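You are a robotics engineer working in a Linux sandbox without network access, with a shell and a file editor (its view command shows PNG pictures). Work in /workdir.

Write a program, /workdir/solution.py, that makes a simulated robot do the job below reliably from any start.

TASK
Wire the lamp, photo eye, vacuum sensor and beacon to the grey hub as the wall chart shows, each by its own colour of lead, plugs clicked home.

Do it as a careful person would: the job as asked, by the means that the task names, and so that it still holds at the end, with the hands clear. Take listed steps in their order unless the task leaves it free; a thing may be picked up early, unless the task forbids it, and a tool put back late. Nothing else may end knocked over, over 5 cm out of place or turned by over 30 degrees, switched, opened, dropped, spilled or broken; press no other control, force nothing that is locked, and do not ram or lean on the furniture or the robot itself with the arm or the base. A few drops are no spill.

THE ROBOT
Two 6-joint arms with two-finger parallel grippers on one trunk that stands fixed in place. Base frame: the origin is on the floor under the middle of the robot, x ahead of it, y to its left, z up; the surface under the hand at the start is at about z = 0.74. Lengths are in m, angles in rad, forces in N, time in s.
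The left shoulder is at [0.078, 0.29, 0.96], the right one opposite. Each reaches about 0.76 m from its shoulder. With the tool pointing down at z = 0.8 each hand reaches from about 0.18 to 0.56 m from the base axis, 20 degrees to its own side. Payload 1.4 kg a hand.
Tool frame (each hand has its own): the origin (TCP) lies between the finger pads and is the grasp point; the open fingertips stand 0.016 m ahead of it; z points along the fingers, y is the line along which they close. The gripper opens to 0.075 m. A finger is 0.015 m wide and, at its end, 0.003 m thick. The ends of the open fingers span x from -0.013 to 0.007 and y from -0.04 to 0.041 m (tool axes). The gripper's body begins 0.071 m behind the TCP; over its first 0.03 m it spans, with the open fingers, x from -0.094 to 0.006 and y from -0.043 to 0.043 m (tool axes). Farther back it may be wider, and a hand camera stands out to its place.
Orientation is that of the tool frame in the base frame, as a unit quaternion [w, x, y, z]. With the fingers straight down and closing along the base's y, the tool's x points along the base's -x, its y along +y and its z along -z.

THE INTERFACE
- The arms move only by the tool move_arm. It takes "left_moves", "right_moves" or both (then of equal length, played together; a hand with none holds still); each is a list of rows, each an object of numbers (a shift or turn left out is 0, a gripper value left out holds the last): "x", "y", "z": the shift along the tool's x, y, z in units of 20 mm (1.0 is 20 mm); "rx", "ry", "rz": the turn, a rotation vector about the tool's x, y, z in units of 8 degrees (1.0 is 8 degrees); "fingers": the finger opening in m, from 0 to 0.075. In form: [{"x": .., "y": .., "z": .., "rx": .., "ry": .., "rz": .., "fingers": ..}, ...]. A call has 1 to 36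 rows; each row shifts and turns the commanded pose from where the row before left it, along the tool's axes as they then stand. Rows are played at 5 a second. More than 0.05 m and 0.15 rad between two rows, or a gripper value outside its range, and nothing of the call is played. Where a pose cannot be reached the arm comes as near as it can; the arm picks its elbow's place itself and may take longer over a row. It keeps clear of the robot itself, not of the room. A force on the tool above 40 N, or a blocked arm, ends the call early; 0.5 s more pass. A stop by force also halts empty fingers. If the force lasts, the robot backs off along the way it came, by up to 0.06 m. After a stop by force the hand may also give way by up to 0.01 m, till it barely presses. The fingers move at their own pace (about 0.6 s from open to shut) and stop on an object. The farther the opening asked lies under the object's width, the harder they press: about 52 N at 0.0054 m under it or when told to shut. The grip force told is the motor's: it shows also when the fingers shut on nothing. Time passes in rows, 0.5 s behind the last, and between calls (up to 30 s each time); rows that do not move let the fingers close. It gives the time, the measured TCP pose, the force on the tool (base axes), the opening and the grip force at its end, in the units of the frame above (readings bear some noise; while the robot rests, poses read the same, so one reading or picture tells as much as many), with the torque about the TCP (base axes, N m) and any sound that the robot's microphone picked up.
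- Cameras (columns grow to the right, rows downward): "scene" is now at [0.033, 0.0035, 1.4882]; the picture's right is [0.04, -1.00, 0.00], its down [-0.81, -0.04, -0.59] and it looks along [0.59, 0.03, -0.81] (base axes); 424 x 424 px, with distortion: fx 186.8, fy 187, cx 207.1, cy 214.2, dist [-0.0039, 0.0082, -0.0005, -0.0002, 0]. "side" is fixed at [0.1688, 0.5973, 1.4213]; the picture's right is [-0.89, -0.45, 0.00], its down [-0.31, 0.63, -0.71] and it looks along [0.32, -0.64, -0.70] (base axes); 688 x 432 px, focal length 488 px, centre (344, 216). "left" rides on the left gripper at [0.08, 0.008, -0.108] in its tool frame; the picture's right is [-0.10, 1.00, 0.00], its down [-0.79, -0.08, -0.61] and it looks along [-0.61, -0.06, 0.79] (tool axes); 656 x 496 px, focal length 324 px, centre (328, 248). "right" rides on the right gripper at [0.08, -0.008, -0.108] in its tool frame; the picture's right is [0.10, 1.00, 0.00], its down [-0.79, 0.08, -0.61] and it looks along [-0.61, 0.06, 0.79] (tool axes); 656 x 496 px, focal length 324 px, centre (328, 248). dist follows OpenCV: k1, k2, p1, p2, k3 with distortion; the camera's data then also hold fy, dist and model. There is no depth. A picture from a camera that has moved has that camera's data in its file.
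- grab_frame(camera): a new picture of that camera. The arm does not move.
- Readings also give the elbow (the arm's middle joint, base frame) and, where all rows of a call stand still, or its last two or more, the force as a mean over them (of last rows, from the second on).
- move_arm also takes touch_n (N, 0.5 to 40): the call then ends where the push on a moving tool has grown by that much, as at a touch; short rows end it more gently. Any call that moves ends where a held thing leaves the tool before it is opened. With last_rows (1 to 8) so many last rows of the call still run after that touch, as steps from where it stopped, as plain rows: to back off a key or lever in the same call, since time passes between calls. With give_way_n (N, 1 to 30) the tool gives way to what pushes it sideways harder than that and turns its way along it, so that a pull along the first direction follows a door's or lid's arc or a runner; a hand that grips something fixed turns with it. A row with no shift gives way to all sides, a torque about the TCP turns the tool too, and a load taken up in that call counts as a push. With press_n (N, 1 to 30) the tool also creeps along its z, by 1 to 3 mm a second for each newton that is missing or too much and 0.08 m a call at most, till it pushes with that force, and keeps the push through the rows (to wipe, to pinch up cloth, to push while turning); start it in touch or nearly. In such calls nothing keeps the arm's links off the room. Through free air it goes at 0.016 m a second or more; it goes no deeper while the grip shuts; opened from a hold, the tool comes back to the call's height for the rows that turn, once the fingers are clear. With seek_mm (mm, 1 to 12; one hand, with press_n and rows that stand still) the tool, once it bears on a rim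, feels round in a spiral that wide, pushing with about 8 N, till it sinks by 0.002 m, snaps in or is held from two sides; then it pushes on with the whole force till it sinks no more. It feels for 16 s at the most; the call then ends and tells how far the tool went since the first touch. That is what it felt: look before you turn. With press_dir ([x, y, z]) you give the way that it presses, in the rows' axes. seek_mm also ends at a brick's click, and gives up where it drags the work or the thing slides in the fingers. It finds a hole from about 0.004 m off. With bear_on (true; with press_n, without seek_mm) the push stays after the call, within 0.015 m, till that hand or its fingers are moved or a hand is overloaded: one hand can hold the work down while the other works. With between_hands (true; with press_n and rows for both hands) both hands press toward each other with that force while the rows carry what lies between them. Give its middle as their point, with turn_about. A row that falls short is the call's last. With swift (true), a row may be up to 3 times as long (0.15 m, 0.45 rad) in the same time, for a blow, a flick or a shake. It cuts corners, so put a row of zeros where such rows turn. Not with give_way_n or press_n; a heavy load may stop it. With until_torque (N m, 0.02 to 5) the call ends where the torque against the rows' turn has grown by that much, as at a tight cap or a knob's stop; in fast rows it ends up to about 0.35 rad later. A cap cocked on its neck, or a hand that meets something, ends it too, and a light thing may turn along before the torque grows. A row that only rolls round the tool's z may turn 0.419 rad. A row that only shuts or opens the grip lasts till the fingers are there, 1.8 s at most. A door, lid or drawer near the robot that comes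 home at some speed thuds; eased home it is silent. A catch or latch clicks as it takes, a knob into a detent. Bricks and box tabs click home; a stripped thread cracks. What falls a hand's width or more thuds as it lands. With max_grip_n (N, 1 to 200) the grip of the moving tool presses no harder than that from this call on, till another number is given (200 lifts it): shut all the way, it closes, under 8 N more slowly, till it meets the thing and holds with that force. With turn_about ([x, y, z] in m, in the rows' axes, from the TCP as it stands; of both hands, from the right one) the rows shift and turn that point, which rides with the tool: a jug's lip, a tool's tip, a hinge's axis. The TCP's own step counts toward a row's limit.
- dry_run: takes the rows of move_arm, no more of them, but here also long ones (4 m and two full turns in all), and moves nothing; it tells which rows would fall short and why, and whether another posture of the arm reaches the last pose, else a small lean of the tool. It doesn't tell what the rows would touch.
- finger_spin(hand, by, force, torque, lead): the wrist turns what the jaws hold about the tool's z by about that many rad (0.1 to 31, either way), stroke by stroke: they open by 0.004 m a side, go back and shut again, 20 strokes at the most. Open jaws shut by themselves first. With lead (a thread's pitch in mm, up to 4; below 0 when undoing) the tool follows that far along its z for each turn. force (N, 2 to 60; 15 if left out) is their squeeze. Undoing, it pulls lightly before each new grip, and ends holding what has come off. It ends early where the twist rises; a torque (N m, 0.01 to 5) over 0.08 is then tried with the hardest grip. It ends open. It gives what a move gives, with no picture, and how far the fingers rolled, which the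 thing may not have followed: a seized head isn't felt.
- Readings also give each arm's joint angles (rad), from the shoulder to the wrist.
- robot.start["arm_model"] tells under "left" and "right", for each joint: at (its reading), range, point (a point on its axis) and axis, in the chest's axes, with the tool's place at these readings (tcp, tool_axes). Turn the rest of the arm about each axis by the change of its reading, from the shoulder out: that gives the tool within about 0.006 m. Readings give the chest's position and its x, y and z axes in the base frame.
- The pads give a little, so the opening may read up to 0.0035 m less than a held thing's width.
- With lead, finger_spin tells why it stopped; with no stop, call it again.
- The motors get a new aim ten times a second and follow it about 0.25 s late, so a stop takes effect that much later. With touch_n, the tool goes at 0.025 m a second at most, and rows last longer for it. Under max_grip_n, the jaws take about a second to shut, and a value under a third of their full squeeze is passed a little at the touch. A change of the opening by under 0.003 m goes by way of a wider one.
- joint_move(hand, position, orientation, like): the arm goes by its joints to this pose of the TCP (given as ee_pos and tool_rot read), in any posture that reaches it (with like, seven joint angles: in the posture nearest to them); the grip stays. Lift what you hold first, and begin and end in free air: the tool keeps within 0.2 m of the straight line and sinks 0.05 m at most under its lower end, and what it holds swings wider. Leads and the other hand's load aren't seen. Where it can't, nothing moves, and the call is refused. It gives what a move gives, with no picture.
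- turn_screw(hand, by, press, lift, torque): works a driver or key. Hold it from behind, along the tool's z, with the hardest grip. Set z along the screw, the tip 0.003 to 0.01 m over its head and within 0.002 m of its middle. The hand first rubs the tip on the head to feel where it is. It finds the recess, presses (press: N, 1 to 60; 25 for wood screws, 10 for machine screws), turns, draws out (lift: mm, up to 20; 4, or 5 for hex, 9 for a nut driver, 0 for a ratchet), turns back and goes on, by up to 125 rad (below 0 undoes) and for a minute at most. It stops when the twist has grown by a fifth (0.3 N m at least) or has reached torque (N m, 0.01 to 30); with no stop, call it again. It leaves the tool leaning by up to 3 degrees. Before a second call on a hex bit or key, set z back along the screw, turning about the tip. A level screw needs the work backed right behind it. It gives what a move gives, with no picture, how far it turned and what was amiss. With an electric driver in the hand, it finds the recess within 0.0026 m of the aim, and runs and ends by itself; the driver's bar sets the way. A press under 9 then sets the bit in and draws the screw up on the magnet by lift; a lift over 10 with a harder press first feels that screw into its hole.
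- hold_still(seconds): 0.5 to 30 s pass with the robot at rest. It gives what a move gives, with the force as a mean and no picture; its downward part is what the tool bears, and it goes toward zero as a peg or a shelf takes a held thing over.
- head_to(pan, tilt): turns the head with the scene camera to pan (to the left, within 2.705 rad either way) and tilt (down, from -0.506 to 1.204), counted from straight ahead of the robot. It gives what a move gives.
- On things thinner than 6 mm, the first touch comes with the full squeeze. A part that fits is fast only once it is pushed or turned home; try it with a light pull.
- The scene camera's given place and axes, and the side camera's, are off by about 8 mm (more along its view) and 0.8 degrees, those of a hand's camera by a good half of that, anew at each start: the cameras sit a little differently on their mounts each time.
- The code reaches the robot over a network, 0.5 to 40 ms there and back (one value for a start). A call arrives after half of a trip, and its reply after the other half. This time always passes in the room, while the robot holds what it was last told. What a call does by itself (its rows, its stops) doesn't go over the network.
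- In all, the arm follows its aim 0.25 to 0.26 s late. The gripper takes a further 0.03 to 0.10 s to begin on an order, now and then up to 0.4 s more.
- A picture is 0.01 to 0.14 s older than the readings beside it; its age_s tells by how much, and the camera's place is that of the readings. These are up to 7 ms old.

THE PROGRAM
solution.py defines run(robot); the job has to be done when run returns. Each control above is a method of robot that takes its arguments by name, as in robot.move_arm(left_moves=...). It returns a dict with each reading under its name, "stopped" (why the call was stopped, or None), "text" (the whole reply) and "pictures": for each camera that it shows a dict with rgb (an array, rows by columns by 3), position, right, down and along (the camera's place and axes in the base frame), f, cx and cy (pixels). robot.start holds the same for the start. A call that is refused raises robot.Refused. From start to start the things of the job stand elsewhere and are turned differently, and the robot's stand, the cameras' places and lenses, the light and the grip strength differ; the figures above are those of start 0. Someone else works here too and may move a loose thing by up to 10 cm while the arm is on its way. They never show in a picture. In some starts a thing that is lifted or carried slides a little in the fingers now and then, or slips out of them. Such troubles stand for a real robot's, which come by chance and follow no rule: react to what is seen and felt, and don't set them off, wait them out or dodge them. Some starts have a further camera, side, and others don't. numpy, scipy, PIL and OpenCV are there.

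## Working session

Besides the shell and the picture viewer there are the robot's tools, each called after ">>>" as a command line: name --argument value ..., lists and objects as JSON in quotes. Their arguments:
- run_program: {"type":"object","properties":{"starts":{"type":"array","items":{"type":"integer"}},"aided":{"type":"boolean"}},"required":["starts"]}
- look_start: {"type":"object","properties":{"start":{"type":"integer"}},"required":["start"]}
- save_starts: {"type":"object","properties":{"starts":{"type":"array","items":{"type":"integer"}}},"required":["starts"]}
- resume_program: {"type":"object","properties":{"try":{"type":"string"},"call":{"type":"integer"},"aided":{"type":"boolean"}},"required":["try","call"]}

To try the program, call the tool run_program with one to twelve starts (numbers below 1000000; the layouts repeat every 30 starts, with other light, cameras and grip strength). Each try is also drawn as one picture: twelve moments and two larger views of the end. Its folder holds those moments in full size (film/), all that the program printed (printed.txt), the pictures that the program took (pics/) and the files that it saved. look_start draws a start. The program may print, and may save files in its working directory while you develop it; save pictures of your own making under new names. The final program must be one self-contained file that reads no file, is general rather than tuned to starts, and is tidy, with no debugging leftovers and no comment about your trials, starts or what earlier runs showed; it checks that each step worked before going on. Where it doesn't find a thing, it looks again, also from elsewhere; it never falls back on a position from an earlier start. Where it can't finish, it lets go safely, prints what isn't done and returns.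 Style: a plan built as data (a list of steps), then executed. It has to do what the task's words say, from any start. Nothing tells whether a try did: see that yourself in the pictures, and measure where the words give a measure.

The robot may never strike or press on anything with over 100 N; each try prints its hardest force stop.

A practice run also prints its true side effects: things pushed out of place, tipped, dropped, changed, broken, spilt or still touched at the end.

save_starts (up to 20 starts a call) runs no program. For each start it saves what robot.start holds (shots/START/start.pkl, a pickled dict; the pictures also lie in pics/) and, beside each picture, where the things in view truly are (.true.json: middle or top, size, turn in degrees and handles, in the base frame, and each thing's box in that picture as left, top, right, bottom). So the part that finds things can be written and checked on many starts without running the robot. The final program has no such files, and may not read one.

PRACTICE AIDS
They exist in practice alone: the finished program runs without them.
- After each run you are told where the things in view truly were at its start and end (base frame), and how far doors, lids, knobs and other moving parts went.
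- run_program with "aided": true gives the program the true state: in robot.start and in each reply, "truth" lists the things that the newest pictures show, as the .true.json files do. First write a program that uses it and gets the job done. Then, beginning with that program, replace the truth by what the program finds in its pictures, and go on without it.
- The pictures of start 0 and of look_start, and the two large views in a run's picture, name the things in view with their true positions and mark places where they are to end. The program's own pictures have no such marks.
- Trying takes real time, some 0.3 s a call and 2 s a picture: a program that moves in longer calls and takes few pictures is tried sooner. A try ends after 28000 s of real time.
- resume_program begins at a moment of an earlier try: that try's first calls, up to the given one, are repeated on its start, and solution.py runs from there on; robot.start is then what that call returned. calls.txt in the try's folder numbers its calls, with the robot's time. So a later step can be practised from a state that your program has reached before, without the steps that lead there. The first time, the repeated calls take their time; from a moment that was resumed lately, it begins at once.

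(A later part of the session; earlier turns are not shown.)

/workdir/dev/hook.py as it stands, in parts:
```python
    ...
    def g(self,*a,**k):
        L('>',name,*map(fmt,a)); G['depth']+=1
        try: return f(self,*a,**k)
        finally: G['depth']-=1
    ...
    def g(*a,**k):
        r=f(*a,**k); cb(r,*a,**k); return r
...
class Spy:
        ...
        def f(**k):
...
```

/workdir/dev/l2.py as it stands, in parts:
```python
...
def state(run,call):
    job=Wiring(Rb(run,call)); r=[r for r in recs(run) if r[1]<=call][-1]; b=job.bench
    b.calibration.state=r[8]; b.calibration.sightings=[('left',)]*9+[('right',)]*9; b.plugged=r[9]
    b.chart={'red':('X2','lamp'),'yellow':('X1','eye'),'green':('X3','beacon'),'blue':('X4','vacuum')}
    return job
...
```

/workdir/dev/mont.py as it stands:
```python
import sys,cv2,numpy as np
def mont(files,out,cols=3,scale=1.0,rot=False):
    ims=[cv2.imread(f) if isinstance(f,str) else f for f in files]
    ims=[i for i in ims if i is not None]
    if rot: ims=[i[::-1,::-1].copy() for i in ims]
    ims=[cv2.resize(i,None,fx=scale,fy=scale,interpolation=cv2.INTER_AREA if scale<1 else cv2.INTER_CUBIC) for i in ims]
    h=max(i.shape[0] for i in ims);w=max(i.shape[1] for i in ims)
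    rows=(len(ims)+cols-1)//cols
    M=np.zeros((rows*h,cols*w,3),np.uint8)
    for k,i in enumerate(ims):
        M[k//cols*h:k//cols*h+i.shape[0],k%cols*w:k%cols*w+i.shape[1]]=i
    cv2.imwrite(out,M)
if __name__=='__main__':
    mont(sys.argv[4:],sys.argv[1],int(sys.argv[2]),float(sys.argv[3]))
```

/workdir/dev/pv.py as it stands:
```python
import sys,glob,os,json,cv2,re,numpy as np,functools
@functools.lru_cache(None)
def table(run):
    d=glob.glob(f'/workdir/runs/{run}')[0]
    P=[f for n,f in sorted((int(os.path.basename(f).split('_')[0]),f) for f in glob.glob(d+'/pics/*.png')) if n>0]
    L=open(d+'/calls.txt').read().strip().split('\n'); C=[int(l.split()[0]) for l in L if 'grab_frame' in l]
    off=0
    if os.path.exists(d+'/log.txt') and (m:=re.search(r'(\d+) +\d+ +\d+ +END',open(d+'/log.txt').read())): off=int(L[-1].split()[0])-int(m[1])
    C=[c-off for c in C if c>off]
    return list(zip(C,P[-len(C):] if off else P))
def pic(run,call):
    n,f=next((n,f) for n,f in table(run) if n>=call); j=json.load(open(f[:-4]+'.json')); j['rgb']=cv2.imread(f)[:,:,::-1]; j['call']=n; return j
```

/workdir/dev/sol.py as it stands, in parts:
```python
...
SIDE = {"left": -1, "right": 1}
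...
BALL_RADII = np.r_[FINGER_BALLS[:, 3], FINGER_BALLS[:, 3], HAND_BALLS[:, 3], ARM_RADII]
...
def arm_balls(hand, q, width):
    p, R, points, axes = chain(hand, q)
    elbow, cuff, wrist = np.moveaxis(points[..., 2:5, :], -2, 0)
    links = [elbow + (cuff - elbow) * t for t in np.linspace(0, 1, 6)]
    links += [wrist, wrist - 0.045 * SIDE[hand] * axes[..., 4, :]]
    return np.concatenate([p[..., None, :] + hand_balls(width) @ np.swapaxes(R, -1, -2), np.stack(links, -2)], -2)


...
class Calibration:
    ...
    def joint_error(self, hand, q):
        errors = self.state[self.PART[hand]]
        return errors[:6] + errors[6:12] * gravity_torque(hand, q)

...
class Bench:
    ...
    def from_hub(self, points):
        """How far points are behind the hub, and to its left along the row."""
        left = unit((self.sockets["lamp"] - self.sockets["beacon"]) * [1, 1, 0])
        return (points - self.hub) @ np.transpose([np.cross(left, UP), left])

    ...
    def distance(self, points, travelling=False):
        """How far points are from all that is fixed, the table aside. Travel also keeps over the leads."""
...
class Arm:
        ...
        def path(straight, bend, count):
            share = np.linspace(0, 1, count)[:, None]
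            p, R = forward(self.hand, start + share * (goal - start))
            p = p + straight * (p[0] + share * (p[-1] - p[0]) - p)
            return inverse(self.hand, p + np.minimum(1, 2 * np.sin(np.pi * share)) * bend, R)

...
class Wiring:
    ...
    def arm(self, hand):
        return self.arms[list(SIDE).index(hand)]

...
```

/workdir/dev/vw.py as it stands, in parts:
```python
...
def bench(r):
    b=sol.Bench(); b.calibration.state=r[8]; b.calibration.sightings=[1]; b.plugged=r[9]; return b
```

```bash
cd /workdir; sed -n 331,620p src/f_job.py
```

```text
                break
        else:
            ring = bench.sockets[name]
        for reach, doubt in ((0.009, 0), (0.012, 0.002), (0.012, -0.002)):
            arm.settle(*over(ring, 0.009), 0.002, UP, 0.004)
            if (closer := look()) is not None and norm(closer - ring) < 0.004:
                ring = closer
            del bench.heard["snap"]
            hole = ring + doubt * R[:, arm.setbacks % 2] * [1, 1, 0]
            arm.settle(*over(hole, 0.0025), 0.0007, UP, 0.0015)
            arm.settle(*over(hole, -0.004), 0.001, UP, 0.002, steps=2)
            if not self.push_home(arm, ring):
                arm.rub(*over(ring, 0), reach, arm.held.centre + PIN_END * arm.held.axis)
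                self.push_home(arm, ring)
            if "snap" in bench.heard:
                bench.plugged[name] = colour = arm.held.colour
                self.tried.clear()
                self.last_known.pop(colour, None)
                if bench.cramped and bench.narrow(name) and abs(angle := turn_wanted(arm, arm.joints, name)) > 0.3:
                    self.twist(arm, angle)
                arm.held = None
                return self.let_go(arm)
            arm.slide(*over(ring, 0.016))
            arm.anchor()
        arm.setbacks += 2
        raise Setback(f"the plug does not click home in {name}")

    def push_home(self, arm, ring):
        """Push the plug in harder and harder, and tell whether it clicked."""
        collar = arm.held.centre + SEATED * arm.held.axis
        for push in PUSHES:
            arm.exert(push, collar)
            p, R = arm.pose
            if "snap" in self.bench.heard or (push > PUSHES[0] and (p + R @ collar - ring)[2] > 0.005):
                break
        arm.exert(0, collar)
        return "snap" in self.bench.heard

    @staticmethod
    def twist(arm, angle):
        """Turn a plug in its socket, stroke by stroke."""
        poses, at = plan_stroke(arm, np.sign(angle))
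        steps = round(10 * abs(angle))
        for stroke in range(MOST_STROKES):
            if stroke:
                start = max(0, at - min(steps, 8))
                arm.grip(RELEASE_OPENING)
                arm.sweep(poses[start:at][::-1])
                arm.settle(*poses[start], 0.002, UP, 0.002, steps=3)
                arm.grip(0)
                at = start
            if ahead := poses[at + 1:at + 1 + steps]:
                arm.sweep(ahead)
            at, steps = at + len(ahead), steps - len(ahead)
            if steps < 2 or at < 2:
                break

    def take_seated(self, name):
        """Take hold of the plug in a socket, and tell with which arm."""
        bench = self.bench
        colour, socket = bench.plugged.pop(name), bench.sockets[name]
        held = plug_in_hand(colour, 0, REAR_GRIP)
        (cost, R), arm = min(((seating_pose(arm, held, name), arm) for arm in self.arms), key=lambda option: option[0][0])
        bench.plugged[name] = colour
        if not np.isfinite(cost):
            raise Setback(f"the plug in {name} is out of reach")
        plug = Plug(colour, socket + (SEATED + 0.002) * UP, -UP)
        p = plug.centre - R @ held.centre
        arm.other.park()
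        arm.travel(arm.joints_for(p + 0.09 * UP, R), TAKE_OPENING, rest=0)
        arm.slide(p + 0.035 * UP, R, rest=1)
        found, share = track_plug(arm.look(learn=True), plug, 0.008, 0, [0.0015, 0.0015, 0.003], [0.01] * 3)
        plug = found if share > 0.6 else plug
        p = plug.centre - R @ held.centre
        arm.settle(p + 0.025 * UP, R, 0.002, UP, 0.006)
        arm.settle(p, R, 0.0013, UP, 0.002)
        if not arm.take(plug):
            raise Setback(f"the fingers did not close on the plug in {name} alone")
        return arm

    def press_again(self, name):
        """Push home a plug that may have come loose in its socket."""
        del self.bench.heard["snap"]
        arm = self.take_seated(name)
        if self.push_home(arm, self.bench.sockets[name]):
            self.bench.heard -= Counter(pop=1)
        arm.held = None
        self.let_go(arm)

    def hang_out(self, name):
        """Unplug a lead whose other plug is not to be had, and lay it out afresh."""
        self.tried.clear()
        bench, arm = self.bench, self.take_seated(name)
        p, R = arm.pose
        arm.slide(p + 0.07 * UP, R, 0.008, rest=1)
        if arm.pose[0][2] < p[2] + 0.04:
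            raise Setback(f"the plug does not come out of {name}")
        bench.note_unplugged(name)
        for posture in plan_hanging(arm, bench.sockets[name]):
            arm.travel(posture, rest=6)

    # ---- keeping the leads off the robot

    def loops_on_robot(self):
        """Of each lead that reaches the robot's platform, either socket and a place on its strand just short of that."""
        bench = self.bench
        x, y, z = grid([-0.008, 0.002, 0.028], np.arange(-0.42, 0.42, 0.002), np.arange(-0.05, 0.026, 0.005))
        places, count = PLATFORM_EDGE + np.c_[x, y, z], 0
        misses = {colour: np.zeros(len(places)) for colour in COLOURS}
        for across in np.linspace(*np.clip(bench.hub[1] + np.array([-0.25, 0.25]), -0.28, 0.28), 7):
            view = self.look_down_on(PLATFORM_EDGE + [0.02, across, 0], 0.22)
            pixels = view.project(places)
            past_housings = bench.housing_distance(view.on_level(pixels, TABLE + 0.02), ("lamp", "eye")) > 0.008
            shown = view.shows(places) & (past_housings | (x > 0.01)) & ((view.place[0] > PLATFORM_EDGE[0]) | (z >= 0))
            count += shown
            for colour, miss in misses.items():
                gaps = cv2.distanceTransform(1 - view.mask[colour], cv2.DIST_L2, 5)
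                np.maximum(miss, shown * sample(gaps, pixels) / view.scale(places), out=miss)
        loops = []
        for colour, miss in misses.items():
            detour = sum(norm(places - bench.sockets[end] - PLUG_TOP) for end in self.bench.chart[colour])
            lead = (miss < 0.002) & (count > 1) & (detour < LOOP_LENGTH)
            if len(touching := places[lead & (x < 0.01)]):
                strands = places[lead & (x > 0.01)]
                strands = strands[norm(strands[:, None] - touching).min(1) < 0.05]
                strands = strands if len(strands) else touching
                for name in bench.chart[colour][::-1]:
                    outward = strands[:, 1] * np.sign(bench.span(name)[1])
                    strand = strands[outward < outward.min() + 0.016]
                    loops.append((name, np.array([places[:, 0].max(), *np.median(strand[:, 1:], 0)])))
        return loops

    def wind_away(self, name):
        """Turn a seated plug so that its lead leans toward the wall."""
        arm = self.take_seated(name)
        self.twist(arm, -1.5 * np.sign(self.bench.span(name)[1]))
        arm.held = None
        self.let_go(arm)

    def swing_away(self, name, strand):
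        """Pinch a strand of a tall loop and lead it round its plug."""
        pinch = np.minimum(strand - 0.004 * UP, [np.inf, np.inf, PLATFORM_EDGE[2]])
        socket = min((self.bench.sockets[end] for end in (name, self.bench.partner(name))), key=lambda end: norm(end - pinch))
        cost, arm, poses = min((plan_swinging(arm, pinch, socket) for arm in self.arms), key=lambda plan: plan[0])
        if not np.isfinite(cost):
            raise Setback(f"the lead in {name} is out of reach")
        p, R = poses[0]
        arm.other.park()
        arm.travel(arm.joints_for(p + 0.07 * UP, R), 0.05, rest=0)
        arm.slide(p + 0.02 * UP, R)
        arm.settle(p, R, 0.003, UP, 0.003, steps=3)
        arm.grip(0)
        if arm.draw(poses, 0.01) == len(poses):
            p, R = poses[-1]
            outward = unit((p - socket) * [1, 1, 0])
            arm.grip(0.008)
            arm.draw([(p + s * outward - min(s, p[2] - socket[2] - 0.04) * UP, R) for s in np.arange(0.008, 0.13, 0.008)], 0.008)
        arm.grip(0.05)
        p, R = arm.pose
        arm.slide(p + 0.07 * UP, R)

    def tidy(self):
        """Turn away the loops of lead that have come to rest on the robot."""
        if not self.bench.cramped:
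            return
        for count in range(MOST_TIDYINGS + 1):
            with suppress(Setback):
                if not (loops := self.loops_on_robot()):
                    return
                name, strand = loops[count % len(loops)]
                remedy = (self.swing_away, name, strand) if self.bench.narrow(name) and count % 3 < 2 else (self.wind_away, name)
                if count < MOST_TIDYINGS:
                    self.attempt(*remedy)
        print("not done: a lead may still touch the robot")

    # ---- one lead after the other

    def advance(self, colour, sockets):
        """Do the next thing that brings a plug of this colour nearer to one of the sockets."""
        arm = self.holder
        if arm is None:
            stuck = len(sockets) == 1 and (self.arms[0].setbacks == 4 or len(self.tried) > MOST_GRASPS)
            return self.hang_out(self.bench.partner(*sockets)) if stuck else self.pick(colour, sockets)
        if arm.width < 0.001:
            return self.let_go(arm)
        if arm.width > GRIP_RANGE[0] and arm.setbacks < 3:
            if held_along(arm.held) < 0.008 and arm.held.axis[2] > 0.5:
                options = {name: seating_pose(arm, arm.held, name) for name in sockets}
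                name = min(options, key=lambda n: options[n][0] + sockets[n])
                if np.isfinite(options[name][0]):
                    return self.seat(arm, name, options[name][1])
            if passing := plan_passing(arm, sockets):
                return self.pass_over(arm, *passing)
        return self.put_down(arm, sockets) if arm.setbacks < 6 else self.let_go(arm)

    def recover(self):
        """Bring hands that a setback has left among the things up into the clear."""
        for arm in self.arms:
            arm.setbacks += 1
            p, R = arm.pose
            with suppress(Setback):
                if arm.held and self.bench.plugged_distance(p + R @ arm.held.centre) < 0:
                    arm.held = None
                if arm.held and p[2] < OVER_LEADS - 0.01:
                    arm.slide(p + (OVER_LEADS - p[2]) * UP, R)
                elif not arm.held and (p[2] < TRAVEL_FLOOR + 0.025 or arm.width < GRIP_RANGE[1]):
                    self.let_go(arm)

    def attempt(self, action, *arguments):
        try:
            action(*arguments)
            for arm in self.arms:
                arm.setbacks = 0
        except Setback as setback:
            print(f"setback: {setback}")
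            self.recover()

    def reluctance(self, colour, port, device):
        """The cost of beginning with either socket. If cramped, the first is the one on the side of the lead's bend."""
        bench = self.bench
        if not bench.cramped:
            return {port: 0, device: 0.8}
        bend = -sum(plug.axis[1] for plug in [plug for plug in bench.lying if plug.colour == colour] or self.search(colour))
        return dict(zip(sorted((port, device), key=lambda name: -bend * bench.sockets[name][1]), (0, 5)))

    def connect(self, colour, port, device):
        reluctance = self.reluctance(colour, port, device)
        for _ in range(MOST_STEPS):
            sockets = {name: extra for name, extra in reluctance.items() if name not in self.bench.plugged}
            if not sockets or self.arms[0].setbacks > MOST_SETBACKS or self.arms[0].reply["time"] > MOST_SECONDS:
                break
            self.attempt(self.advance, colour, sockets)
        if self.holder:
            self.attempt(self.put_down, self.holder, {port: 0})
        if self.holder:
            self.attempt(self.let_go, self.holder)
        for arm in self.arms:
            arm.setbacks = 0

    def secure(self, always):
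        """Check the seated plugs, if one was heard to pop or in any case. One that popped may still stand in place."""
        bench = self.bench
        if always or "pop" in bench.heard:
            self.attempt(self.inspect)
        for name in list(bench.plugged)[::-1]:
            if "pop" in bench.heard:
                self.attempt(self.press_again, name)
        del bench.heard["pop"]

    def plan_wiring(self):
        """The steps that are still to do. Tall loops come last, as they hang over the table; else the nearest lead is first."""
        def rank(colour):
            places = [plug.centre[0] for plug in self.bench.lying if plug.colour == colour]
            return self.bench.narrow(self.bench.chart[colour][0]), min(places, default=np.inf)

        colours = sorted(dict(self.missing()), key=rank)
        steps = [step for colour in colours for step in (("connect", colour, *self.bench.chart[colour]), ("secure", False))]
        return steps and steps + [("tidy",), ("secure", True)]

    def stand_clear(self):
        for arm in self.arms + self.arms[:1]:
            with suppress(Setback):
                arm.park(0.1)

    def execute(self, plan):
        for name, *arguments in plan:
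            getattr(self, name)(*arguments)


def run(robot):
    job = Wiring(robot)
    try:
        job.execute([("find_row",), ("calibrate", "right"), ("calibrate", "left"), ("read_chart",)])
        for _ in range(3):
            job.execute(job.plan_wiring())
    except Setback as setback:
        print(f"not finished: {setback}")
    job.stand_clear()
    for colour, name in job.missing():
        print(f"not done: the {colour} lead is not plugged into {name}")
```

```bash
cd /workdir; sed -n 290,316p src/d_arm.py; sed -n 1,14p src/e_job.py; cat dev/wr.py; cat dev/lg.sh; grep -n -i "lean" runs/050_start277/*.txt | cut -c1-300 | head; ls runs/050_start277 | head -20
```

```text
        return sum(sighting[0] == self.hand for sighting in self.calibration.sightings)

    def viewpoints(self, target, distances, leans):
        """Postures in the clear from which the camera sees the target, and how far each leans."""
        distance, lean, toward, roll = grid(distances, leans, np.arange(8) * np.pi / 4, np.arange(12) * np.pi / 6)
        level = turn([0, np.arcsin(-CLEAR_SIGHT[0]), 0]) @ FINGERS_DOWN
        R = turn(heading(toward) * lean[:, None]) @ turn(roll[:, None] * UP) @ level
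        p = target - distance[:, None] * (R @ CLEAR_SIGHT) - R @ nominal_mount(self.hand)[0]
        q = self.joints_for(p, R)
        good = np.flatnonzero((self.margin(q) > 0.12) & ((lean > 0) | (toward == 0)))
        good = good[self.travel_gap(q[good], OPEN) > (0.025 if self.sighting_count() > 3 else 0.045)]
        if not len(good):
            raise Setback(f"the {self.hand} camera cannot get a view")
        return q[good], lean[good]

    def best_viewpoint(self, target, distance, like=None):
        """The cost and the posture for looking down on a place, if wanted with tool axes like the given ones."""
        q, lean = self.viewpoints(target, [distance, distance + 0.04], [0, 0.2, 0.4, 0.65])
        cost = self.effort(q) + 2 * lean + 2 * lean ** 2
        if like is not None:
            cost += 1.2 * norm(rotvec(like.T @ forward(self.hand, q)[1]))
        return cost.min(), q[cost.argmin()]

    def look_at(self, target, distance, like=None):
        self.other.park()
        self.travel(self.best_viewpoint(target, distance, like)[1], OPEN)
        return self.look(learn=True)


# ---------------------------------------------------------------- choosing poses

FRONT_GRIP, REAR_GRIP, GRIP_SPACING = 0.0175, -0.002, 0.0195
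PICK_OPENING, PINCH_OPENING, TAKE_OPENING, RELEASE_OPENING, SHUT = 0.027, 0.013, 0.04, 0.03, 0.013
WITHDRAWAL = 0.045
OVERHANG_COST = 8
PUSHES = (11, 20, 27)
# Angles in degrees from the fingers' direction to the plug's, toward the camera, and what each costs.
PASSING_ANGLES = {-105: 0, -90: 0.1, -120: 0.25, 111: 0.45, 125: 1.3}
SHIFTING_ANGLES = {-55: 0.4, -70: 0.1, -90: 0, -120: 0.2, 60: 0.4, 90: 0.1, 115: 0.5}
PINCHING_ANGLES = {-70: 0.5, -90: 0, -110: 0.5, 70: 0.5, 90: 0, 110: 0.5}
SEATING_ANGLES = {0: 0, -8: 0.3, 15: 1.0, -15: 0.8, -28: 1.7, -40: 2.2}
import sys,numpy as np,sol
np.set_printoptions(precision=3,suppress=True,linewidth=160)
D=np.loadtxt(f'/workdir/runs/{sys.argv[1]}/wrench.txt')
for d in D[(D[:,0]>=int(sys.argv[2]))&(D[:,0]<=int(sys.argv[3]))]:
    h='left' if d[1]<0 else 'right'; p,R=sol.forward(h,d[[2,3,5,6,7,8]]); a=sol.forward(h,d[9:15])[0]
    print(int(d[0]),h[0],p,'z',R[:,2].round(2),'x',R[:,0].round(1),'aim-p',((a-p)*1000).round(),'F',d[15:18].round(),'w %.1f'%(d[21]*1000))
#!/bin/bash
awk -v a=$2 -v b=$3 '$1+0>=a && $1+0<=b {$2="";$3="";print}' /workdir/runs/$1/log.txt | grep -v "stops so far\|exert 0.0\|> search\|> let_go\|> recover" | cut -c1-${4:-130}
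runs/050_start277/log.txt:109: 245   342   488      TEXT ['the left forearm leant on something, up to 5 N']
runs/050_start277/log.txt:110: 246   342   489      TEXT ['the left forearm leant on something, up to 12 N']
runs/050_start277/log.txt:111: 247   343   490      TEXT ['the left forearm leant on something, up to 20 N']
runs/050_start277/log.txt:112: 248   344   490      TEXT ['the left forearm leant on something, up to 20 N']
runs/050_start277/log.txt:116: 249   346   491        TEXT ['the left forearm leant on something, up to 6 N']
runs/050_start277/log.txt:119: 251   348   493        TEXT ['the left forearm leant on something, up to 11 N', 'stopped in row 3 (left hand): the arm was blocked; the commanded pose is now the measured one']
calls.txt
d0072_fit.jpg
d0075_fit.jpg
d0087_fit.jpg
d0089_fit.jpg
d0093_fit.jpg
d0095_fit.jpg
d0097_fit.jpg
d0109_fit.jpg
d0111_fit.jpg
d0130_fit.jpg
d0136_fit.jpg
d0138_fit.jpg
d0142_fit.jpg
d0155_fit.jpg
d0157_fit.jpg
d0176_fit.jpg
d0179_fit.jpg
d0187_fit.jpg
d0189_fit.jpg
```

```bash
cd /workdir; dev/lg.sh runs/050_start277 238 256 200; cd dev; python3 wr.py ../runs/050_start277 238 256
```

```text
238 l [0.42  0.136 0.878] z [-0.16 -0.27 -0.95] x [-0.4 -0.9  0.3] aim-p [-3. -0. -5.] F [ 0. -0.  1.] w 75.0
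240 l [0.431 0.143 0.879] z [ 0.   -0.28 -0.96] x [-0.5 -0.9  0.2] aim-p [-1.  3.  2.] F [ 2. -0. -0.] w 75.0
242 l [0.458 0.128 0.846] z [ 0.04 -0.27 -0.96] x [-1.  -0.2  0. ] aim-p [-3.  1. -9.] F [-0. -1.  1.] w 27.4
243 l [0.459 0.129 0.789] z [ 0.04 -0.27 -0.96] x [-1.  -0.2  0. ] aim-p [-4.  0. -7.] F [ 0. -0.  0.] w 27.4
245 l [0.456 0.132 0.782] z [-0.02 -0.25 -0.97] x [-1.  -0.1  0. ] aim-p [ 5. -2. -5.] F [-2.  0.  0.] w 27.4
246 l [0.454 0.133 0.784] z [-0.03 -0.25 -0.97] x [-1.  -0.1  0.1] aim-p [14. -6. -6.] F [-6.  2.  1.] w 27.4
247 l [0.453 0.133 0.786] z [-0.04 -0.25 -0.97] x [-1.  -0.1  0.1] aim-p [25. -9. -7.] F [-9.  2.  1.] w 27.4
248 l [0.451 0.135 0.788] z [-0.05 -0.25 -0.97] x [-1.  -0.1  0.1] aim-p [ 2. -2. -2.] F [ 2. -1. -0.] w 27.4
249 l [0.446 0.14  0.802] z [-0.07 -0.24 -0.97] x [-1.  -0.1  0.1] aim-p [ 6.  1. 10.] F [ 0.  0. -1.] w 27.4
250 l [0.447 0.14  0.854] z [-0.07 -0.24 -0.97] x [-1.  -0.1  0.1] aim-p [4. 2. 8.] F [ 0. -0. -1.] w 27.4
251 l [0.444 0.141 0.869] z [-0.09 -0.22 -0.97] x [-1.   0.   0.1] aim-p [-40. -53.   6.] F [ 1. -0.  0.] w 75.0
253 l [0.277 0.354 0.983] z [-0.02  0.   -1.  ] x [-1.  -0.1  0. ] aim-p [-3.  2. -1.] F [2. 0. 1.] w 75.0
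254 r [0.382 0.108 0.879] z [ 0.31  0.09 -0.95] x [ 0.8 -0.6  0.2] aim-p [ 2. -0. -1.] F [-2. -4. -1.] w 74.8
256 r [0.42  0.128 0.838] z [ 0.36  0.19 -0.91] x [-0.9  0.  -0.4] aim-p [ 5. -5.  6.] F [4. 5. 1.] w 26.8awk: fatal: cannot open file `/workdir/runs/runs/050_start277/log.txt' for reading: No such file or directory
```

```bash
cd /workdir; dev/lg.sh 050_start277 225 256 200; grep -l "leant" runs/0[345]*/log.txt | while read f; do echo $f $(grep "leant" $f | awk '{print $1}' | tr '\n' ' ') $(grep -o "the [a-z ]* leant on [a-z ]*" $f | sort | uniq -c | tr '\n' ' ') max $(grep -o "up to [0-9]* N" $f | awk '{print $3}' | sort -n | tail -1); done; cat dev/show.py | head -40
```

```text
225   fit share 0.95 moved [-3.2 0.8 0.3]
230   grip left w 12.6 F [0.1 0.1 0.5] at [0.478 0.088 0.758] z [ 0.34 -0.05 -0.94]
232   fit share 1.00 moved [ 1. -0.1 -1.3]
232   held left a -66.4 s 1.9 off -2.4 w 12.6
232   > put_down left {'beacon': 5}
237   > pick green {'beacon': 5}
239   seen gbb [0.428 0.104 0.746] yaw 11 oh 0.0
241   fit share 1.00 moved [ 9.5 1.8 -0. ]
241   grasp left cost 1.7 s 17.5 open 27 a -90 roll -16 [0.437 0.105 0.746] oh 0.0
244   fit share 0.95 moved [7. 2.6 1.7]
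245   TEXT ['the left forearm leant on something, up to 5 N']
246   TEXT ['the left forearm leant on something, up to 12 N']
247   TEXT ['the left forearm leant on something, up to 20 N']
248   TEXT ['the left forearm leant on something, up to 20 N']
249   TEXT ['the left forearm leant on something, up to 6 N']
250   > pick green {'beacon': 5}
251   TEXT ['the left forearm leant on something, up to 11 N', 'stopped in row 3 (left hand): the arm was blocked; the commanded pose is now the measured one']
252   anchor left lag 0.0 moved [-0.1 0.3 0. ]
255   seen yyg [0.445 0.107 0.748] yaw 2 oh 0.0
255   grasp right cost 6.2 s -6.0 open 27 a -70 roll 8 [0.445 0.107 0.748] oh 0.0
runs/037_start51/log.txt 868 871 883 888 890 891 894 895 8 the right forearm leant on something max 36
runs/040_start40/log.txt 311 313 788 3 the right forearm leant on something max 11
runs/040_start89/log.txt 205 1 the right forearm leant on something max 7
runs/050_start277/log.txt 245 246 247 248 249 251 6 the left forearm leant on something max 20
import sys,glob,cv2,os
sys.path.insert(0,'/workdir/dev')
from mont import mont
# show.py RUN cols scale call...   (dNN = debug crop, fNN = film frame, sNN = saved side picture)
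d=glob.glob(f'/workdir/runs/{sys.argv[1]}')[0]; ims=[]
from pv import table
C,P=zip(*table(sys.argv[1]))
for a in sys.argv[4:]:
    if a[0]=='d': f=next(f for f in sorted(glob.glob(d+'/d[0-9]*')) if int(os.path.basename(f)[1:5])>=int(a[1:])); t=''
    elif a[0]=='f': f=sorted(glob.glob(d+'/film/*'))[int(a[1:])]; t=os.path.basename(f)
    elif a[0] in 'sc': n,f=next((n,f) for n,f in zip(C,P) if n>=int(a[1:]) and {'s':'side','c':'scene'}[a[0]] in f); t='%d'%n
    else: n,f=next((n,f) for n,f in zip(C,P) if n>=int(a)); t='%d %s'%(n,f.split('_')[-1][:-4])
    im=cv2.imread(f); cv2.putText(im,t,(5,22),0,.7,(255,0,255),2); ims.append(im)
mont(ims,'/tmp/m.png',int(sys.argv[2]),float(sys.argv[3]))
```

```bash
cd /workdir/dev; cat l2.py | head -40; cat vw.py | head -40; python3 wr.py 037_start51 866 872;  python3 wr.py 037_start51 882 896; python3 wr.py 040_start40 310 314; python3 wr.py 040_start40 787 789; python3 wr.py 040_start89 204 206
```

```text
import sys,time
from vw import *
from sol import *
class Rb:
    def __init__(s,run,call):
        W=np.loadtxt(f'../runs/{run}/wrench.txt'); s.start={'time':0}
        for h,sd in SIDE.items():
            w=W[(W[:,1]==sd)&(W[:,0]<=call)][-1]; p,R=forward(h,w[[2,3,5,6,7,8]]); x,y,z,ww=Rotation.from_matrix(R).as_quat()
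            s.start.update({h+'_ee_pos':p,h+'_tool_rot':[ww,x,y,z],h+'_width':w[-1],h+'_force':[0,0,0]})
def state(run,call):
    job=Wiring(Rb(run,call)); r=[r for r in recs(run) if r[1]<=call][-1]; b=job.bench
    b.calibration.state=r[8]; b.calibration.sightings=[('left',)]*9+[('right',)]*9; b.plugged=r[9]
    b.chart={'red':('X2','lamp'),'yellow':('X1','eye'),'green':('X3','beacon'),'blue':('X4','vacuum')}
    return job
if __name__=='__main__':
    job=state('042_start202',400); a=job.arm('right'); print(seating_costs(a.other,{'eye':0}))
    for ang,s,off in ((108.8,17.8,-2.3),(108.9,14.9,-.8),(111,17.5,0),(111,17.5,-2.5),(109,17.5,2),(105,17.5,0)):
        h=plug_in_hand('yellow',np.radians(ang),s/1000); h.centre=h.centre+off/1000*np.cross(h.axis,[0,1,0]); a.held=h; out=[]
        for sp in (.0195,.0215,.0235):
            sol.GRIP_SPACING=sp; t=time.time(); r=plan_passing(a,{'eye':0}); out.append((r and round(np.degrees(r[2])),round(time.time()-t,1)))
        print(ang,s,round(1000*np.cross(h.axis,PAD-h.centre)[1],1),out)
import sys,pickle,numpy as np
sys.path.insert(0,'/workdir/dev')
from pv import pic
import sol
def recs(run,kind='view'):
    f=open(f'/workdir/runs/{run}/views.pkl','rb'); out=[]
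    while True:
        try: r=pickle.load(f)
        except Exception: return out
        if r[0]==kind: out.append(r)
def view(run,r):
    v=sol.View(pic(run,r[1]),r[3],r[4]); v.hide_hand(*r[5],r[6]); return v
def bench(r):
    b=sol.Bench(); b.calibration.state=r[8]; b.calibration.sightings=[1]; b.plugged=r[9]; return b
866 r [ 0.5   -0.382  0.912] z [ 0.29  0.38 -0.88] x [0.5 0.7 0.5] aim-p [ 6. -4.  1.] F [-2.  2. -0.] w 74.9
868 r [ 0.493 -0.438  0.914] z [ 0.33  0.33 -0.89] x [0.5 0.8 0.5] aim-p [-13. -71.  -3.] F [ 2. -1. -0.] w 74.9
870 r [ 0.285 -0.352  0.981] z [ 0.02 -0.03 -1.  ] x [-1.   0.1 -0. ] aim-p [-4.  1.  1.] F [ 2. -2. -1.] w 74.9
871 r [ 0.401 -0.434  0.938] z [ 0.07  0.28 -0.96] x [-0.2  0.9  0.3] aim-p [ 94. -92. -70.] F [ 1. -0.  0.] w 74.9
883 r [ 0.313 -0.434  0.883] z [ 0.14  0.26 -0.95] x [0.5 0.8 0.3] aim-p [  10. -110.   -2.] F [-1.  1. -0.] w 74.9
885 r [ 0.28  -0.351  0.978] z [ 0.   -0.02 -1.  ] x [-1.   0.1 -0. ] aim-p [ 1. -0.  4.] F [-1.  0. -2.] w 74.9
886 r [ 0.353 -0.344  0.881] z [-0.26 -0.18 -0.95] x [-0.9 -0.4  0.3] aim-p [ 3.  0. -2.] F [-3. -2. -1.] w 74.9
888 r [ 0.293 -0.413  0.895] z [-0.    0.38 -0.93] x [-0.   0.9  0.4] aim-p [-28. -49. -60.] F [-1.  0. -0.] w 28.7
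890 r [ 0.276 -0.416  0.907] z [-0.13  0.39 -0.91] x [0.  0.9 0.4] aim-p [ 17. -55. -34.] F [-2. 12.  3.] w 74.9
891 r [ 0.29  -0.412  0.895] z [-0.02  0.38 -0.92] x [-0.   0.9  0.4] aim-p [ 3. -1. -1.] F [ 2. -1.  0.] w 74.9
893 r [ 0.281 -0.352  0.978] z [ 0.   -0.02 -1.  ] x [-1.   0.1 -0. ] aim-p [ 0. -0.  4.] F [ 0. -1. -1.] w 74.9
894 r [ 0.298 -0.439  0.906] z [ 0.14  0.19 -0.97] x [0.2 0.9 0.2] aim-p [-26. -34. -32.] F [ 0.  1. -0.] w 74.9
896 r [ 0.28  -0.351  0.977] z [ 0.   -0.03 -1.  ] x [-1.   0.1 -0. ] aim-p [ 0. -0.  5.] F [-0.  0. -1.] w 74.9
310 l [0.291 0.34  0.977] z [ 0.02  0.04 -1.  ] x [-1. -0. -0.] aim-p [-0.  1.  3.] F [ 1. -0. -1.] w 74.5
311 r [ 0.415 -0.352  0.92 ] z [ 0.11  0.31 -0.94] x [0.6 0.8 0.3] aim-p [-2. -2. -6.] F [-1.  1.  1.] w 74.7
313 r [ 0.482 -0.264  0.884] z [-0.04  0.31 -0.95] x [-0.4  0.9  0.3] aim-p [ 1.  1. -3.] F [-5.  1. -1.] w 74.7
788 r [ 0.435 -0.319  0.886] z [-0.05  0.5  -0.86] x [0.1 0.9 0.5] aim-p [ -2.  -9. -15.] F [0. 1. 0.] w 75.0
204 r [ 0.358 -0.082  0.92 ] z [-0.29  0.65 -0.7 ] x [-0.6  0.5  0.7] aim-p [ 1. -0.  5.] F [ 1.  0. -0.] w 30.2
205 r [ 0.368 -0.107  0.953] z [-0.3   0.65 -0.7 ] x [-0.6  0.5  0.7] aim-p [ 4. -4. -2.] F [-4.  2. -1.] w 30.2
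206 r [ 0.297 -0.336  0.98 ] z [ 0.03  0.03 -1.  ] x [-1. -0. -0.] aim-p [-1. -2. -0.] F [1. 1. 1.] w 30.2
```

```bash
cd /workdir/dev; python3 show.py 050_start277 2 0.9 s245 241 244 c245 2>&1 | tail -3; ls ../runs/050_start277/film; ls ../runs/050_start277/pics | grep -c side
```

```text
    elif a[0] in 'sc': n,f=next((n,f) for n,f in zip(C,P) if n>=int(a[1:]) and {'s':'side','c':'scene'}[a[0]] in f); t='%d'%n
                           ~~~~^^^^^^^^^^^^^^^^^^^^^^^^^^^^^^^^^^^^^^^^^^^^^^^^^^^^^^^^^^^^^^^^^^^^^^^^^^^^^^^^^^^^
StopIteration
00_0s.png
01_41s.png
02_70s.png
03_113s.png
04_160s.png
05_201s.png
06_282s.png
07_348s.png
08_482s.png
09_669s.png
10_747s.png
11_870s.png
2
```

View /workdir/runs/050_start277/film/07_348s.png

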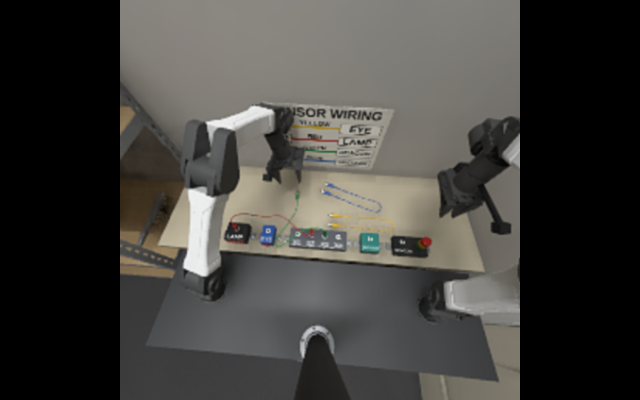

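```bash
cd /workdir/dev; cat > ln.py <<'E'
from l2 import *
np.set_printoptions(precision=3,suppress=True,linewidth=160)
run=sys.argv[1]
for call in map(int,sys.argv[3:]):
    job=state(run,call); a=job.arm(sys.argv[2]); q=a.joints
    B=arm_balls(a.hand,q,a.width); g=job.bench.distance(B)-BALL_RADII
    print(call,'q',q,'hub',job.bench.hub)
    print('  links',B[-8:][[0,3,5,6,7]].tolist().__class__(map(lambda v:np.round(v,3).tolist(),B[-8:][[0,3,5,6,7]])),'gaps',g[-8:])
    print('  from hub',job.bench.from_hub(B[-3:]).tolist())
E
python3 ln.py 050_start277 left 243 245 247 249 250 251; python3 ln.py 040_start89 right 204 205
```

```text
243 q [0.294 0.853 1.426 0.737 1.311 0.434] hub [0.269 0.012 0.772]
  links [[0.269, 0.237, 1.134], [0.399, 0.197, 1.065], [0.485, 0.171, 1.02], [0.494, 0.169, 0.947], [0.537, 0.156, 0.952]] gaps [0.138 0.176 0.179 0.136 0.092 0.042 0.045 0.002]
  from hub [[0.21102280599174555, 0.16576059283107378], [0.21993403122272565, 0.1633613433699963], [0.26304650223878573, 0.15175378434529585]]
245 q [0.298 0.909 1.351 0.811 1.31  0.331] hub [0.269 0.012 0.772]
  links [[0.278, 0.233, 1.122], [0.409, 0.193, 1.057], [0.495, 0.166, 1.013], [0.5, 0.165, 0.939], [0.543, 0.152, 0.942]] gaps [ 0.14   0.181  0.17   0.126  0.082  0.031  0.038 -0.005]
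  from hub [[0.22168669318192727, 0.16100242558605313], [0.22668745143768537, 0.15963455009356217], [0.269985979591394, 0.14779094708512014]]
247 q [0.298 0.916 1.324 0.859 1.306 0.314] hub [0.269 0.012 0.772]
  links [[0.279, 0.233, 1.121], [0.411, 0.192, 1.058], [0.499, 0.165, 1.016], [0.502, 0.164, 0.942], [0.545, 0.151, 0.944]] gaps [ 0.14   0.182  0.168  0.124  0.079  0.028  0.037 -0.006]
  from hub [[0.22484749455136263, 0.16013784015545282], [0.22782752722013686, 0.15932270104135043], [0.2711950539926538, 0.1474602245911508]]
249 q [0.286 0.883 1.323 0.925 1.306 0.307] hub [0.269 0.012 0.772]
  links [[0.275, 0.237, 1.128], [0.409, 0.197, 1.069], [0.498, 0.171, 1.031], [0.499, 0.171, 0.957], [0.542, 0.158, 0.957]] gaps [ 0.139  0.181  0.171  0.126  0.081  0.029  0.04  -0.004]
  from hub [[0.2243416220662463, 0.1659593368913195], [0.22510398569530718, 0.16576060595963252], [0.2686463319731641, 0.15441010245477005]]
250 q [0.286 0.818 1.225 1.086 1.306 0.307] hub [0.269 0.012 0.772]
  links [[0.264, 0.24, 1.141], [0.405, 0.198, 1.106], [0.5, 0.171, 1.083], [0.5, 0.171, 1.009], [0.544, 0.158, 1.009]] gaps [ 0.137  0.182  0.177  0.129  0.082  0.027  0.038 -0.005]
  from hub [[0.225646230512367, 0.16561925501686856], [0.22657067831281902, 0.16537827241266678], [0.2701118604451493, 0.15402807237417693]]
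251 q [0.301 0.82  1.157 1.172 1.329 0.233] hub [0.269 0.012 0.772]
  links [[0.263, 0.237, 1.14], [0.406, 0.193, 1.115], [0.501, 0.163, 1.099], [0.501, 0.163, 1.025], [0.544, 0.15, 1.024]] gaps [ 0.137  0.185  0.177  0.129  0.081  0.026  0.038 -0.005]
  from hub [[0.22738252390545147, 0.15800805986500113], [0.22684134968740166, 0.15815783564021071], [0.27020975903930355, 0.14615516272335569]]
204 q [0.199 0.581 1.65  1.145 0.82  0.924] hub [0.223 0.011 0.771]
  links [[0.222, -0.267, 1.181], [0.357, -0.24, 1.119], [0.448, -0.222, 1.078], [0.431, -0.225, 1.006], [0.474, -0.217, 0.995]] gaps [0.128 0.157 0.16  0.115 0.07  0.019 0.047 0.005]
  from hub [[0.23426451103050047, -0.22330158847372483], [0.21753756689484646, -0.22739362135700794], [0.26004529518912406, -0.21699464946093502]]
205 q [0.129 0.582 1.519 1.348 0.831 0.828] hub [0.223 0.011 0.771]
  links [[0.224, -0.279, 1.181], [0.368, -0.26, 1.137], [0.463, -0.248, 1.109], [0.441, -0.251, 1.038], [0.484, -0.245, 1.025]] gaps [ 0.128  0.163  0.152  0.104  0.056  0.002  0.036 -0.006]
  from hub [[0.25122110678895165, -0.2484460177680059], [0.22920522546214886, -0.25222349403358624], [0.27148246306502477, -0.24496958222108303]]
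```

```bash
cd /workdir/dev; cat > ln2.py <<'E'
import glob,os
from l2 import *
for d in sorted(glob.glob('../runs/'+sys.argv[1])):
    run=os.path.basename(d)
    if not os.path.exists(d+'/wrench.txt'): continue
    W=np.loadtxt(d+'/wrench.txt'); job=state(run,10000); b=job.bench; b.plugged={}
    out=[]
    for h,sd in SIDE.items():
        w=W[W[:,1]==sd]; q=w[:,[2,3,5,6,7,8]]; q=q+b.calibration.joint_error(h,q)
        B=arm_balls(h,q,0.03); g=(b.distance(B)-BALL_RADII)[:,30:]
        m=g.min(1)
        idx=np.flatnonzero(m<float(sys.argv[2]))
        groups=np.split(idx,np.flatnonzero(np.diff(idx)>3)+1) if len(idx) else []
        for gr in groups:
            k=gr[m[gr].argmin()]; j=g[k].argmin()
            out.append('%s%d:%.0f(b%d@%.2f,%.2f,%.2f)'%(h[0],w[k,0],m[k]*1000,j,*B[k,30+j]))
    print(run,' '.join(out))
E
python3 ln2.py '0[45][059]_*' 0.005
```

```text
040_start101 r202:4(b21@0.47,-0.16,1.02) r300:3(b21@0.47,0.05,1.05)
040_start107 
040_start121 l498:-1(b21@0.47,0.05,1.05) l614:-1(b13@0.10,0.09,0.96) l680:4(b13@0.10,0.10,0.98) r192:2(b21@0.47,-0.25,1.03)
040_start151 l558:-6(b21@0.48,-0.08,1.07) l624:-3(b21@0.47,-0.08,1.07) l691:-5(b21@0.48,-0.07,1.07)
040_start36 
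040_start40 r311:-26(b21@0.43,-0.44,1.07) r788:-29(b19@0.46,-0.43,1.08) r878:-12(b21@0.43,-0.42,1.06)
040_start42 
040_start63 
040_start67 
040_start81 
040_start88 
040_start89 r205:-8(b21@0.48,-0.25,1.02) r263:-0(b21@0.48,-0.26,1.01)
045_start211 
045_start220 
045_start221 
045_start222 
045_start223 
045_start227 r538:-8(b13@0.51,-0.03,0.92) r592:-23(b13@0.52,-0.04,0.93) r634:1(b13@0.10,-0.09,0.95) r745:-22(b13@0.52,-0.04,0.92)
045_start230 
045_start231 
045_start232 
045_start235 l105:2(b21@0.62,0.25,1.02)
045_start237 
045_start239 
049_start241 
049_start242 
049_start243 
049_start244 
049_start246 
049_start247 
049_start250 
049_start251 r729:5(b8@0.18,-0.21,0.88) r741:3(b8@0.18,-0.21,0.88) r747:5(b8@0.18,-0.21,0.88) r762:3(b8@0.18,-0.21,0.88)
049_start257 
049_start259 
049_start268 
049_start269 
050_start270 
050_start271 
050_start274 
050_start276 
050_start277 l247:-6(b21@0.55,0.15,0.94)
050_start281 l343:-1(b2@0.49,0.23,0.87)
050_start283 
050_start285 
050_start290 
050_start291 
050_start292 
050_start299 
```

```bash
cd /workdir; dev/lg.sh 050_start290 212 232 160; cd dev; python3 wr.py 050_start290 217 226; cd ..;  dev/lg.sh 050_start283 478 495 160; cd dev; python3 wr.py 050_start283 483 491
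```

```text
213   exert -11.0 F [ 0.4 -1. 8.6] pin [-0.5 0.5 3.1] tilt 0.3
214   TEXT ['heard: snap']
214   exert -20.0 F [-0.3 -0.1 17.5] pin [-1.9 0.8 -3.1] tilt 0.7
218   > pick green {'beacon': 5}
219   anchor left lag 8.7 moved [-0.2 -0.3 -0.5]
221   seen ygbb [ 0.37 -0.063 0.747] yaw -103 oh 0.0
221   grasp left cost 3.4 s 17.5 open 27 a -90 roll 8 [ 0.37 -0.063 0.747] oh 0.0
224   fit share 1.00 moved [-4.1 -3.4 -0.1]
229   > pick green {'beacon': 5}
231   seen yygbb [ 0.369 -0.066 0.748] yaw -103 oh 0.0
231   grasp left cost 6.0 s 17.5 open 27 a -90 roll 8 [ 0.369 -0.066 0.748] oh 0.0
217 l [ 0.318 -0.014  0.831] z [ 0.04 -0.02 -1.  ] x [ 0.4  0.9 -0. ] aim-p [ 2. -5.  7.] F [-2. -0. -1.] w 29.8
218 l [ 0.318 -0.014  0.881] z [ 0.04 -0.02 -1.  ] x [ 0.4  0.9 -0. ] aim-p [ 0. -4.  8.] F [-0. -1. -1.] w 29.8
220 l [0.423 0.073 0.887] z [ 0.22  0.23 -0.95] x [0.5 0.8 0.3] aim-p [ 4. -1. -2.] F [-2.  2. -0.] w 75.0
222 l [ 0.354 -0.106  0.854] z [ 0.19 -0.1  -0.98] x [ 0.3  1.  -0.1] aim-p [ -4.  -1. -11.] F [-0.  1.  1.] w 27.0
223 l [ 0.353 -0.107  0.798] z [ 0.18 -0.1  -0.98] x [ 0.3  1.  -0. ] aim-p [-2. -1. -8.] F [-1.  1.  1.] w 27.0
225 l [ 0.352 -0.109  0.796] z [ 0.19 -0.1  -0.98] x [ 0.3  1.  -0. ] aim-p [ -8.  -2. -17.] F [1. 1. 3.] w 26.8
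226 l [ 0.351 -0.109  0.796] z [ 0.19 -0.09 -0.98] x [ 0.3  1.  -0. ] aim-p [-13.  -4. -24.] F [-1.  5.  6.] w 26.8
480   > pick blue {'X4': 5}
481   anchor right lag 6.3 moved [ 0.4 -0.5 -0.1]
483   seen b [ 0.362 -0.106 0.749] yaw 87 oh 0.0
486   fit share 0.96 moved [-2.7 2.6 -0.6]
486   grasp left cost 3.2 s 17.5 open 21 a 111 roll 8 [ 0.359 -0.104 0.748] oh 0.0
489   fit share 0.88 moved [ 0.7 0.6 -1.5]
484 r [ 0.276 -0.35   0.98 ] z [-0.02  0.02 -1.  ] x [-1.  0.  0.] aim-p [-3.  1.  1.] F [ 0. -0.  0.] w 74.8
485 l [ 0.376 -0.065  0.886] z [-0.15 -0.37 -0.92] x [-0.4  0.9 -0.3] aim-p [-3. -2. -3.] F [-3.  2. -0.] w 74.4
487 l [ 0.366 -0.086  0.843] z [-0.15 -0.38 -0.91] x [ 0.   0.9 -0.4] aim-p [-2.  1. -2.] F [ 1. -1.  0.] w 20.8
488 l [ 0.367 -0.089  0.795] z [-0.14 -0.39 -0.91] x [ 0.   0.9 -0.4] aim-p [-3.  4. -9.] F [0. 0. 1.] w 20.8
490 l [ 0.363 -0.084  0.78 ] z [-0.14 -0.38 -0.91] x [ 0.   0.9 -0.4] aim-p [-2.  0.  3.] F [ 2. -1.  1.] w 20.8
491 l [ 0.363 -0.084  0.78 ] z [-0.13 -0.38 -0.91] x [ 0.   0.9 -0.4] aim-p [-3. -1. -2.] F [ 1. -0.  0.] w 20.8
```

```bash
cd /workdir; grep -n -i "setback\|held back" runs/050_start290/log.txt runs/050_start283/log.txt | cut -c1-170; sed -n '224,228p' runs/050_start290/calls.txt | cut -c1-250; cd dev; python3 wr.py 050_start290 225 240;  python3 wr.py 050_start283 491 497; cd ..; dev/lg.sh 045_start227 585 596; cd dev; python3 wr.py 045_start227 586 595; python3 show.py 050_start290 2 0.9 224 231
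```

```text
runs/050_start290/log.txt:102:setback: the left hand is held back
runs/050_start290/log.txt:163:setback: the right arm cannot go on
runs/050_start283/log.txt:215:setback: the blue plug is no longer where it was
runs/050_start283/log.txt:255:setback: the left hand is held back
224 306.8 s grab_frame
225 307.8 s move_arm
226 308.7 s move_arm
227 309.8 s move_arm
228 310.9 s move_arm
225 l [ 0.352 -0.109  0.796] z [ 0.19 -0.1  -0.98] x [ 0.3  1.  -0. ] aim-p [ -8.  -2. -17.] F [1. 1. 3.] w 26.8
226 l [ 0.351 -0.109  0.796] z [ 0.19 -0.09 -0.98] x [ 0.3  1.  -0. ] aim-p [-13.  -4. -24.] F [-1.  5.  6.] w 26.8
227 l [ 0.353 -0.108  0.797] z [ 0.2  -0.09 -0.98] x [ 0.3  1.  -0. ] aim-p [-2. -2. -2.] F [-1.  1.  1.] w 27.0
228 l [ 0.35  -0.102  0.812] z [ 0.19 -0.07 -0.98] x [ 0.3  1.  -0. ] aim-p [-1. -4. 10.] F [ 0.  0. -0.] w 27.0
229 l [ 0.348 -0.103  0.862] z [ 0.19 -0.07 -0.98] x [ 0.3  1.  -0. ] aim-p [-1. -3. 10.] F [-0.  0. -0.] w 27.0
230 l [ 0.388 -0.057  0.914] z [-0.13 -0.3  -0.95] x [-0.5 -0.8  0.3] aim-p [ 1. -0.  5.] F [ 3. -2. -1.] w 74.8
232 l [ 0.349 -0.107  0.836] z [ 0.16 -0.08 -0.98] x [ 0.3  1.  -0. ] aim-p [-1. -2.  6.] F [ 3. -5. -1.] w 27.2
233 l [ 0.352 -0.112  0.798] z [ 0.17 -0.11 -0.98] x [ 0.3  1.  -0.1] aim-p [-2.  2. -7.] F [-0.  1.  2.] w 27.2
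235 l [ 0.348 -0.111  0.787] z [ 0.17 -0.1  -0.98] x [ 0.3  1.  -0. ] aim-p [-4.  3. -7.] F [-0. -0.  0.] w 27.2
236 l [ 0.349 -0.112  0.772] z [ 0.17 -0.1  -0.98] x [ 0.3  1.  -0. ] aim-p [-0.  3. -7.] F [-1.  2.  1.] w 27.2
237 l [ 0.35  -0.113  0.766] z [ 0.17 -0.1  -0.98] x [ 0.3  1.  -0. ] aim-p [-0.  4. -7.] F [-1.  0.  1.] w 27.2
238 l [ 0.351 -0.113  0.767] z [ 0.17 -0.1  -0.98] x [ 0.3  1.  -0. ] aim-p [-1.  4. -7.] F [ 0. -0.  0.] w 12.8
239 l [ 0.346 -0.107  0.831] z [ 0.16 -0.08 -0.98] x [ 0.3  1.  -0. ] aim-p [ 0. -4. 11.] F [ 2. -2. -2.] w 12.8
491 l [ 0.363 -0.084  0.78 ] z [-0.13 -0.38 -0.91] x [ 0.   0.9 -0.4] aim-p [-3. -1. -2.] F [ 1. -0.  0.] w 20.8
492 l [ 0.364 -0.087  0.782] z [-0.13 -0.39 -0.91] x [ 0.   0.9 -0.4] aim-p [-5. -0. -4.] F [-1.  2.  0.] w 20.8
493 l [ 0.363 -0.088  0.783] z [-0.12 -0.39 -0.91] x [ 0.   0.9 -0.4] aim-p [-5.  1.  1.] F [ 3. -2. -0.] w 20.8
494 l [ 0.363 -0.088  0.782] z [-0.12 -0.39 -0.91] x [ 0.   0.9 -0.4] aim-p [-3.  3.  1.] F [ 2. -2. -0.] w 20.8
495 l [ 0.364 -0.087  0.782] z [-0.12 -0.39 -0.91] x [ 0.   0.9 -0.4] aim-p [-5.  4.  0.] F [ 2. -2.  0.] w 20.8
496 l [ 0.363 -0.09   0.773] z [-0.12 -0.38 -0.92] x [-0.   0.9 -0.4] aim-p [-10.  -2.  -9.] F [0. 3. 2.] w 20.8
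497 l [ 0.363 -0.093  0.768] z [-0.12 -0.38 -0.92] x [-0.   0.9 -0.4] aim-p [-13.  -1.  -8.] F [-1.  5.  2.] w 20.8
591   draw [ 1.3 -1.6 -4.3] right 16 of 16 at [0.469 0.03 0.812] x [ 0.6 -0.8 0. ] F [-1.4 -1.5 0.5]
586 r [0.455 0.046 0.824] z [ 0.04 -0.01 -1.  ] x [ 0.6 -0.8  0. ] aim-p [-0. -1. -4.] F [-1. -2. -1.] w 8.1
587 r [0.458 0.042 0.824] z [ 0.04 -0.01 -1.  ] x [ 0.6 -0.8  0. ] aim-p [ 0. -1. -5.] F [ 0.  1. -0.] w 8.1
588 r [0.461 0.039 0.822] z [ 0.04 -0.01 -1.  ] x [ 0.6 -0.8  0. ] aim-p [ 1. -1. -4.] F [0. 1. 0.] w 8.1
589 r [0.466 0.035 0.822] z [ 0.04 -0.01 -1.  ] x [ 0.6 -0.8  0. ] aim-p [ 1. -2. -5.] F [-2. -2.  1.] w 8.1
590 r [0.47  0.031 0.819] z [ 0.04 -0.01 -1.  ] x [ 0.6 -0.8  0. ] aim-p [ 1. -1. -3.] F [ 1.  1. -0.] w 8.1
591 r [0.474 0.027 0.82 ] z [ 0.04 -0.01 -1.  ] x [ 0.6 -0.8  0. ] aim-p [ 1. -1. -4.] F [-1. -2.  0.] w 8.1
592 r [0.474 0.028 0.819] z [ 0.04 -0.01 -1.  ] x [ 0.6 -0.8  0. ] aim-p [ 0. -2. -4.] F [-1. -2.  0.] w 49.8
593 r [0.462 0.015 0.876] z [ 0.04 -0.02 -1.  ] x [ 0.6 -0.8  0. ] aim-p [0. 1. 8.] F [ 2.  3. -1.] w 49.8
594 r [ 0.218 -0.192  0.939] z [-0.28  0.12 -0.95] x [-0.8  0.5  0.3] aim-p [-2. -2.  2.] F [2. 0. 0.] w 75.0
```

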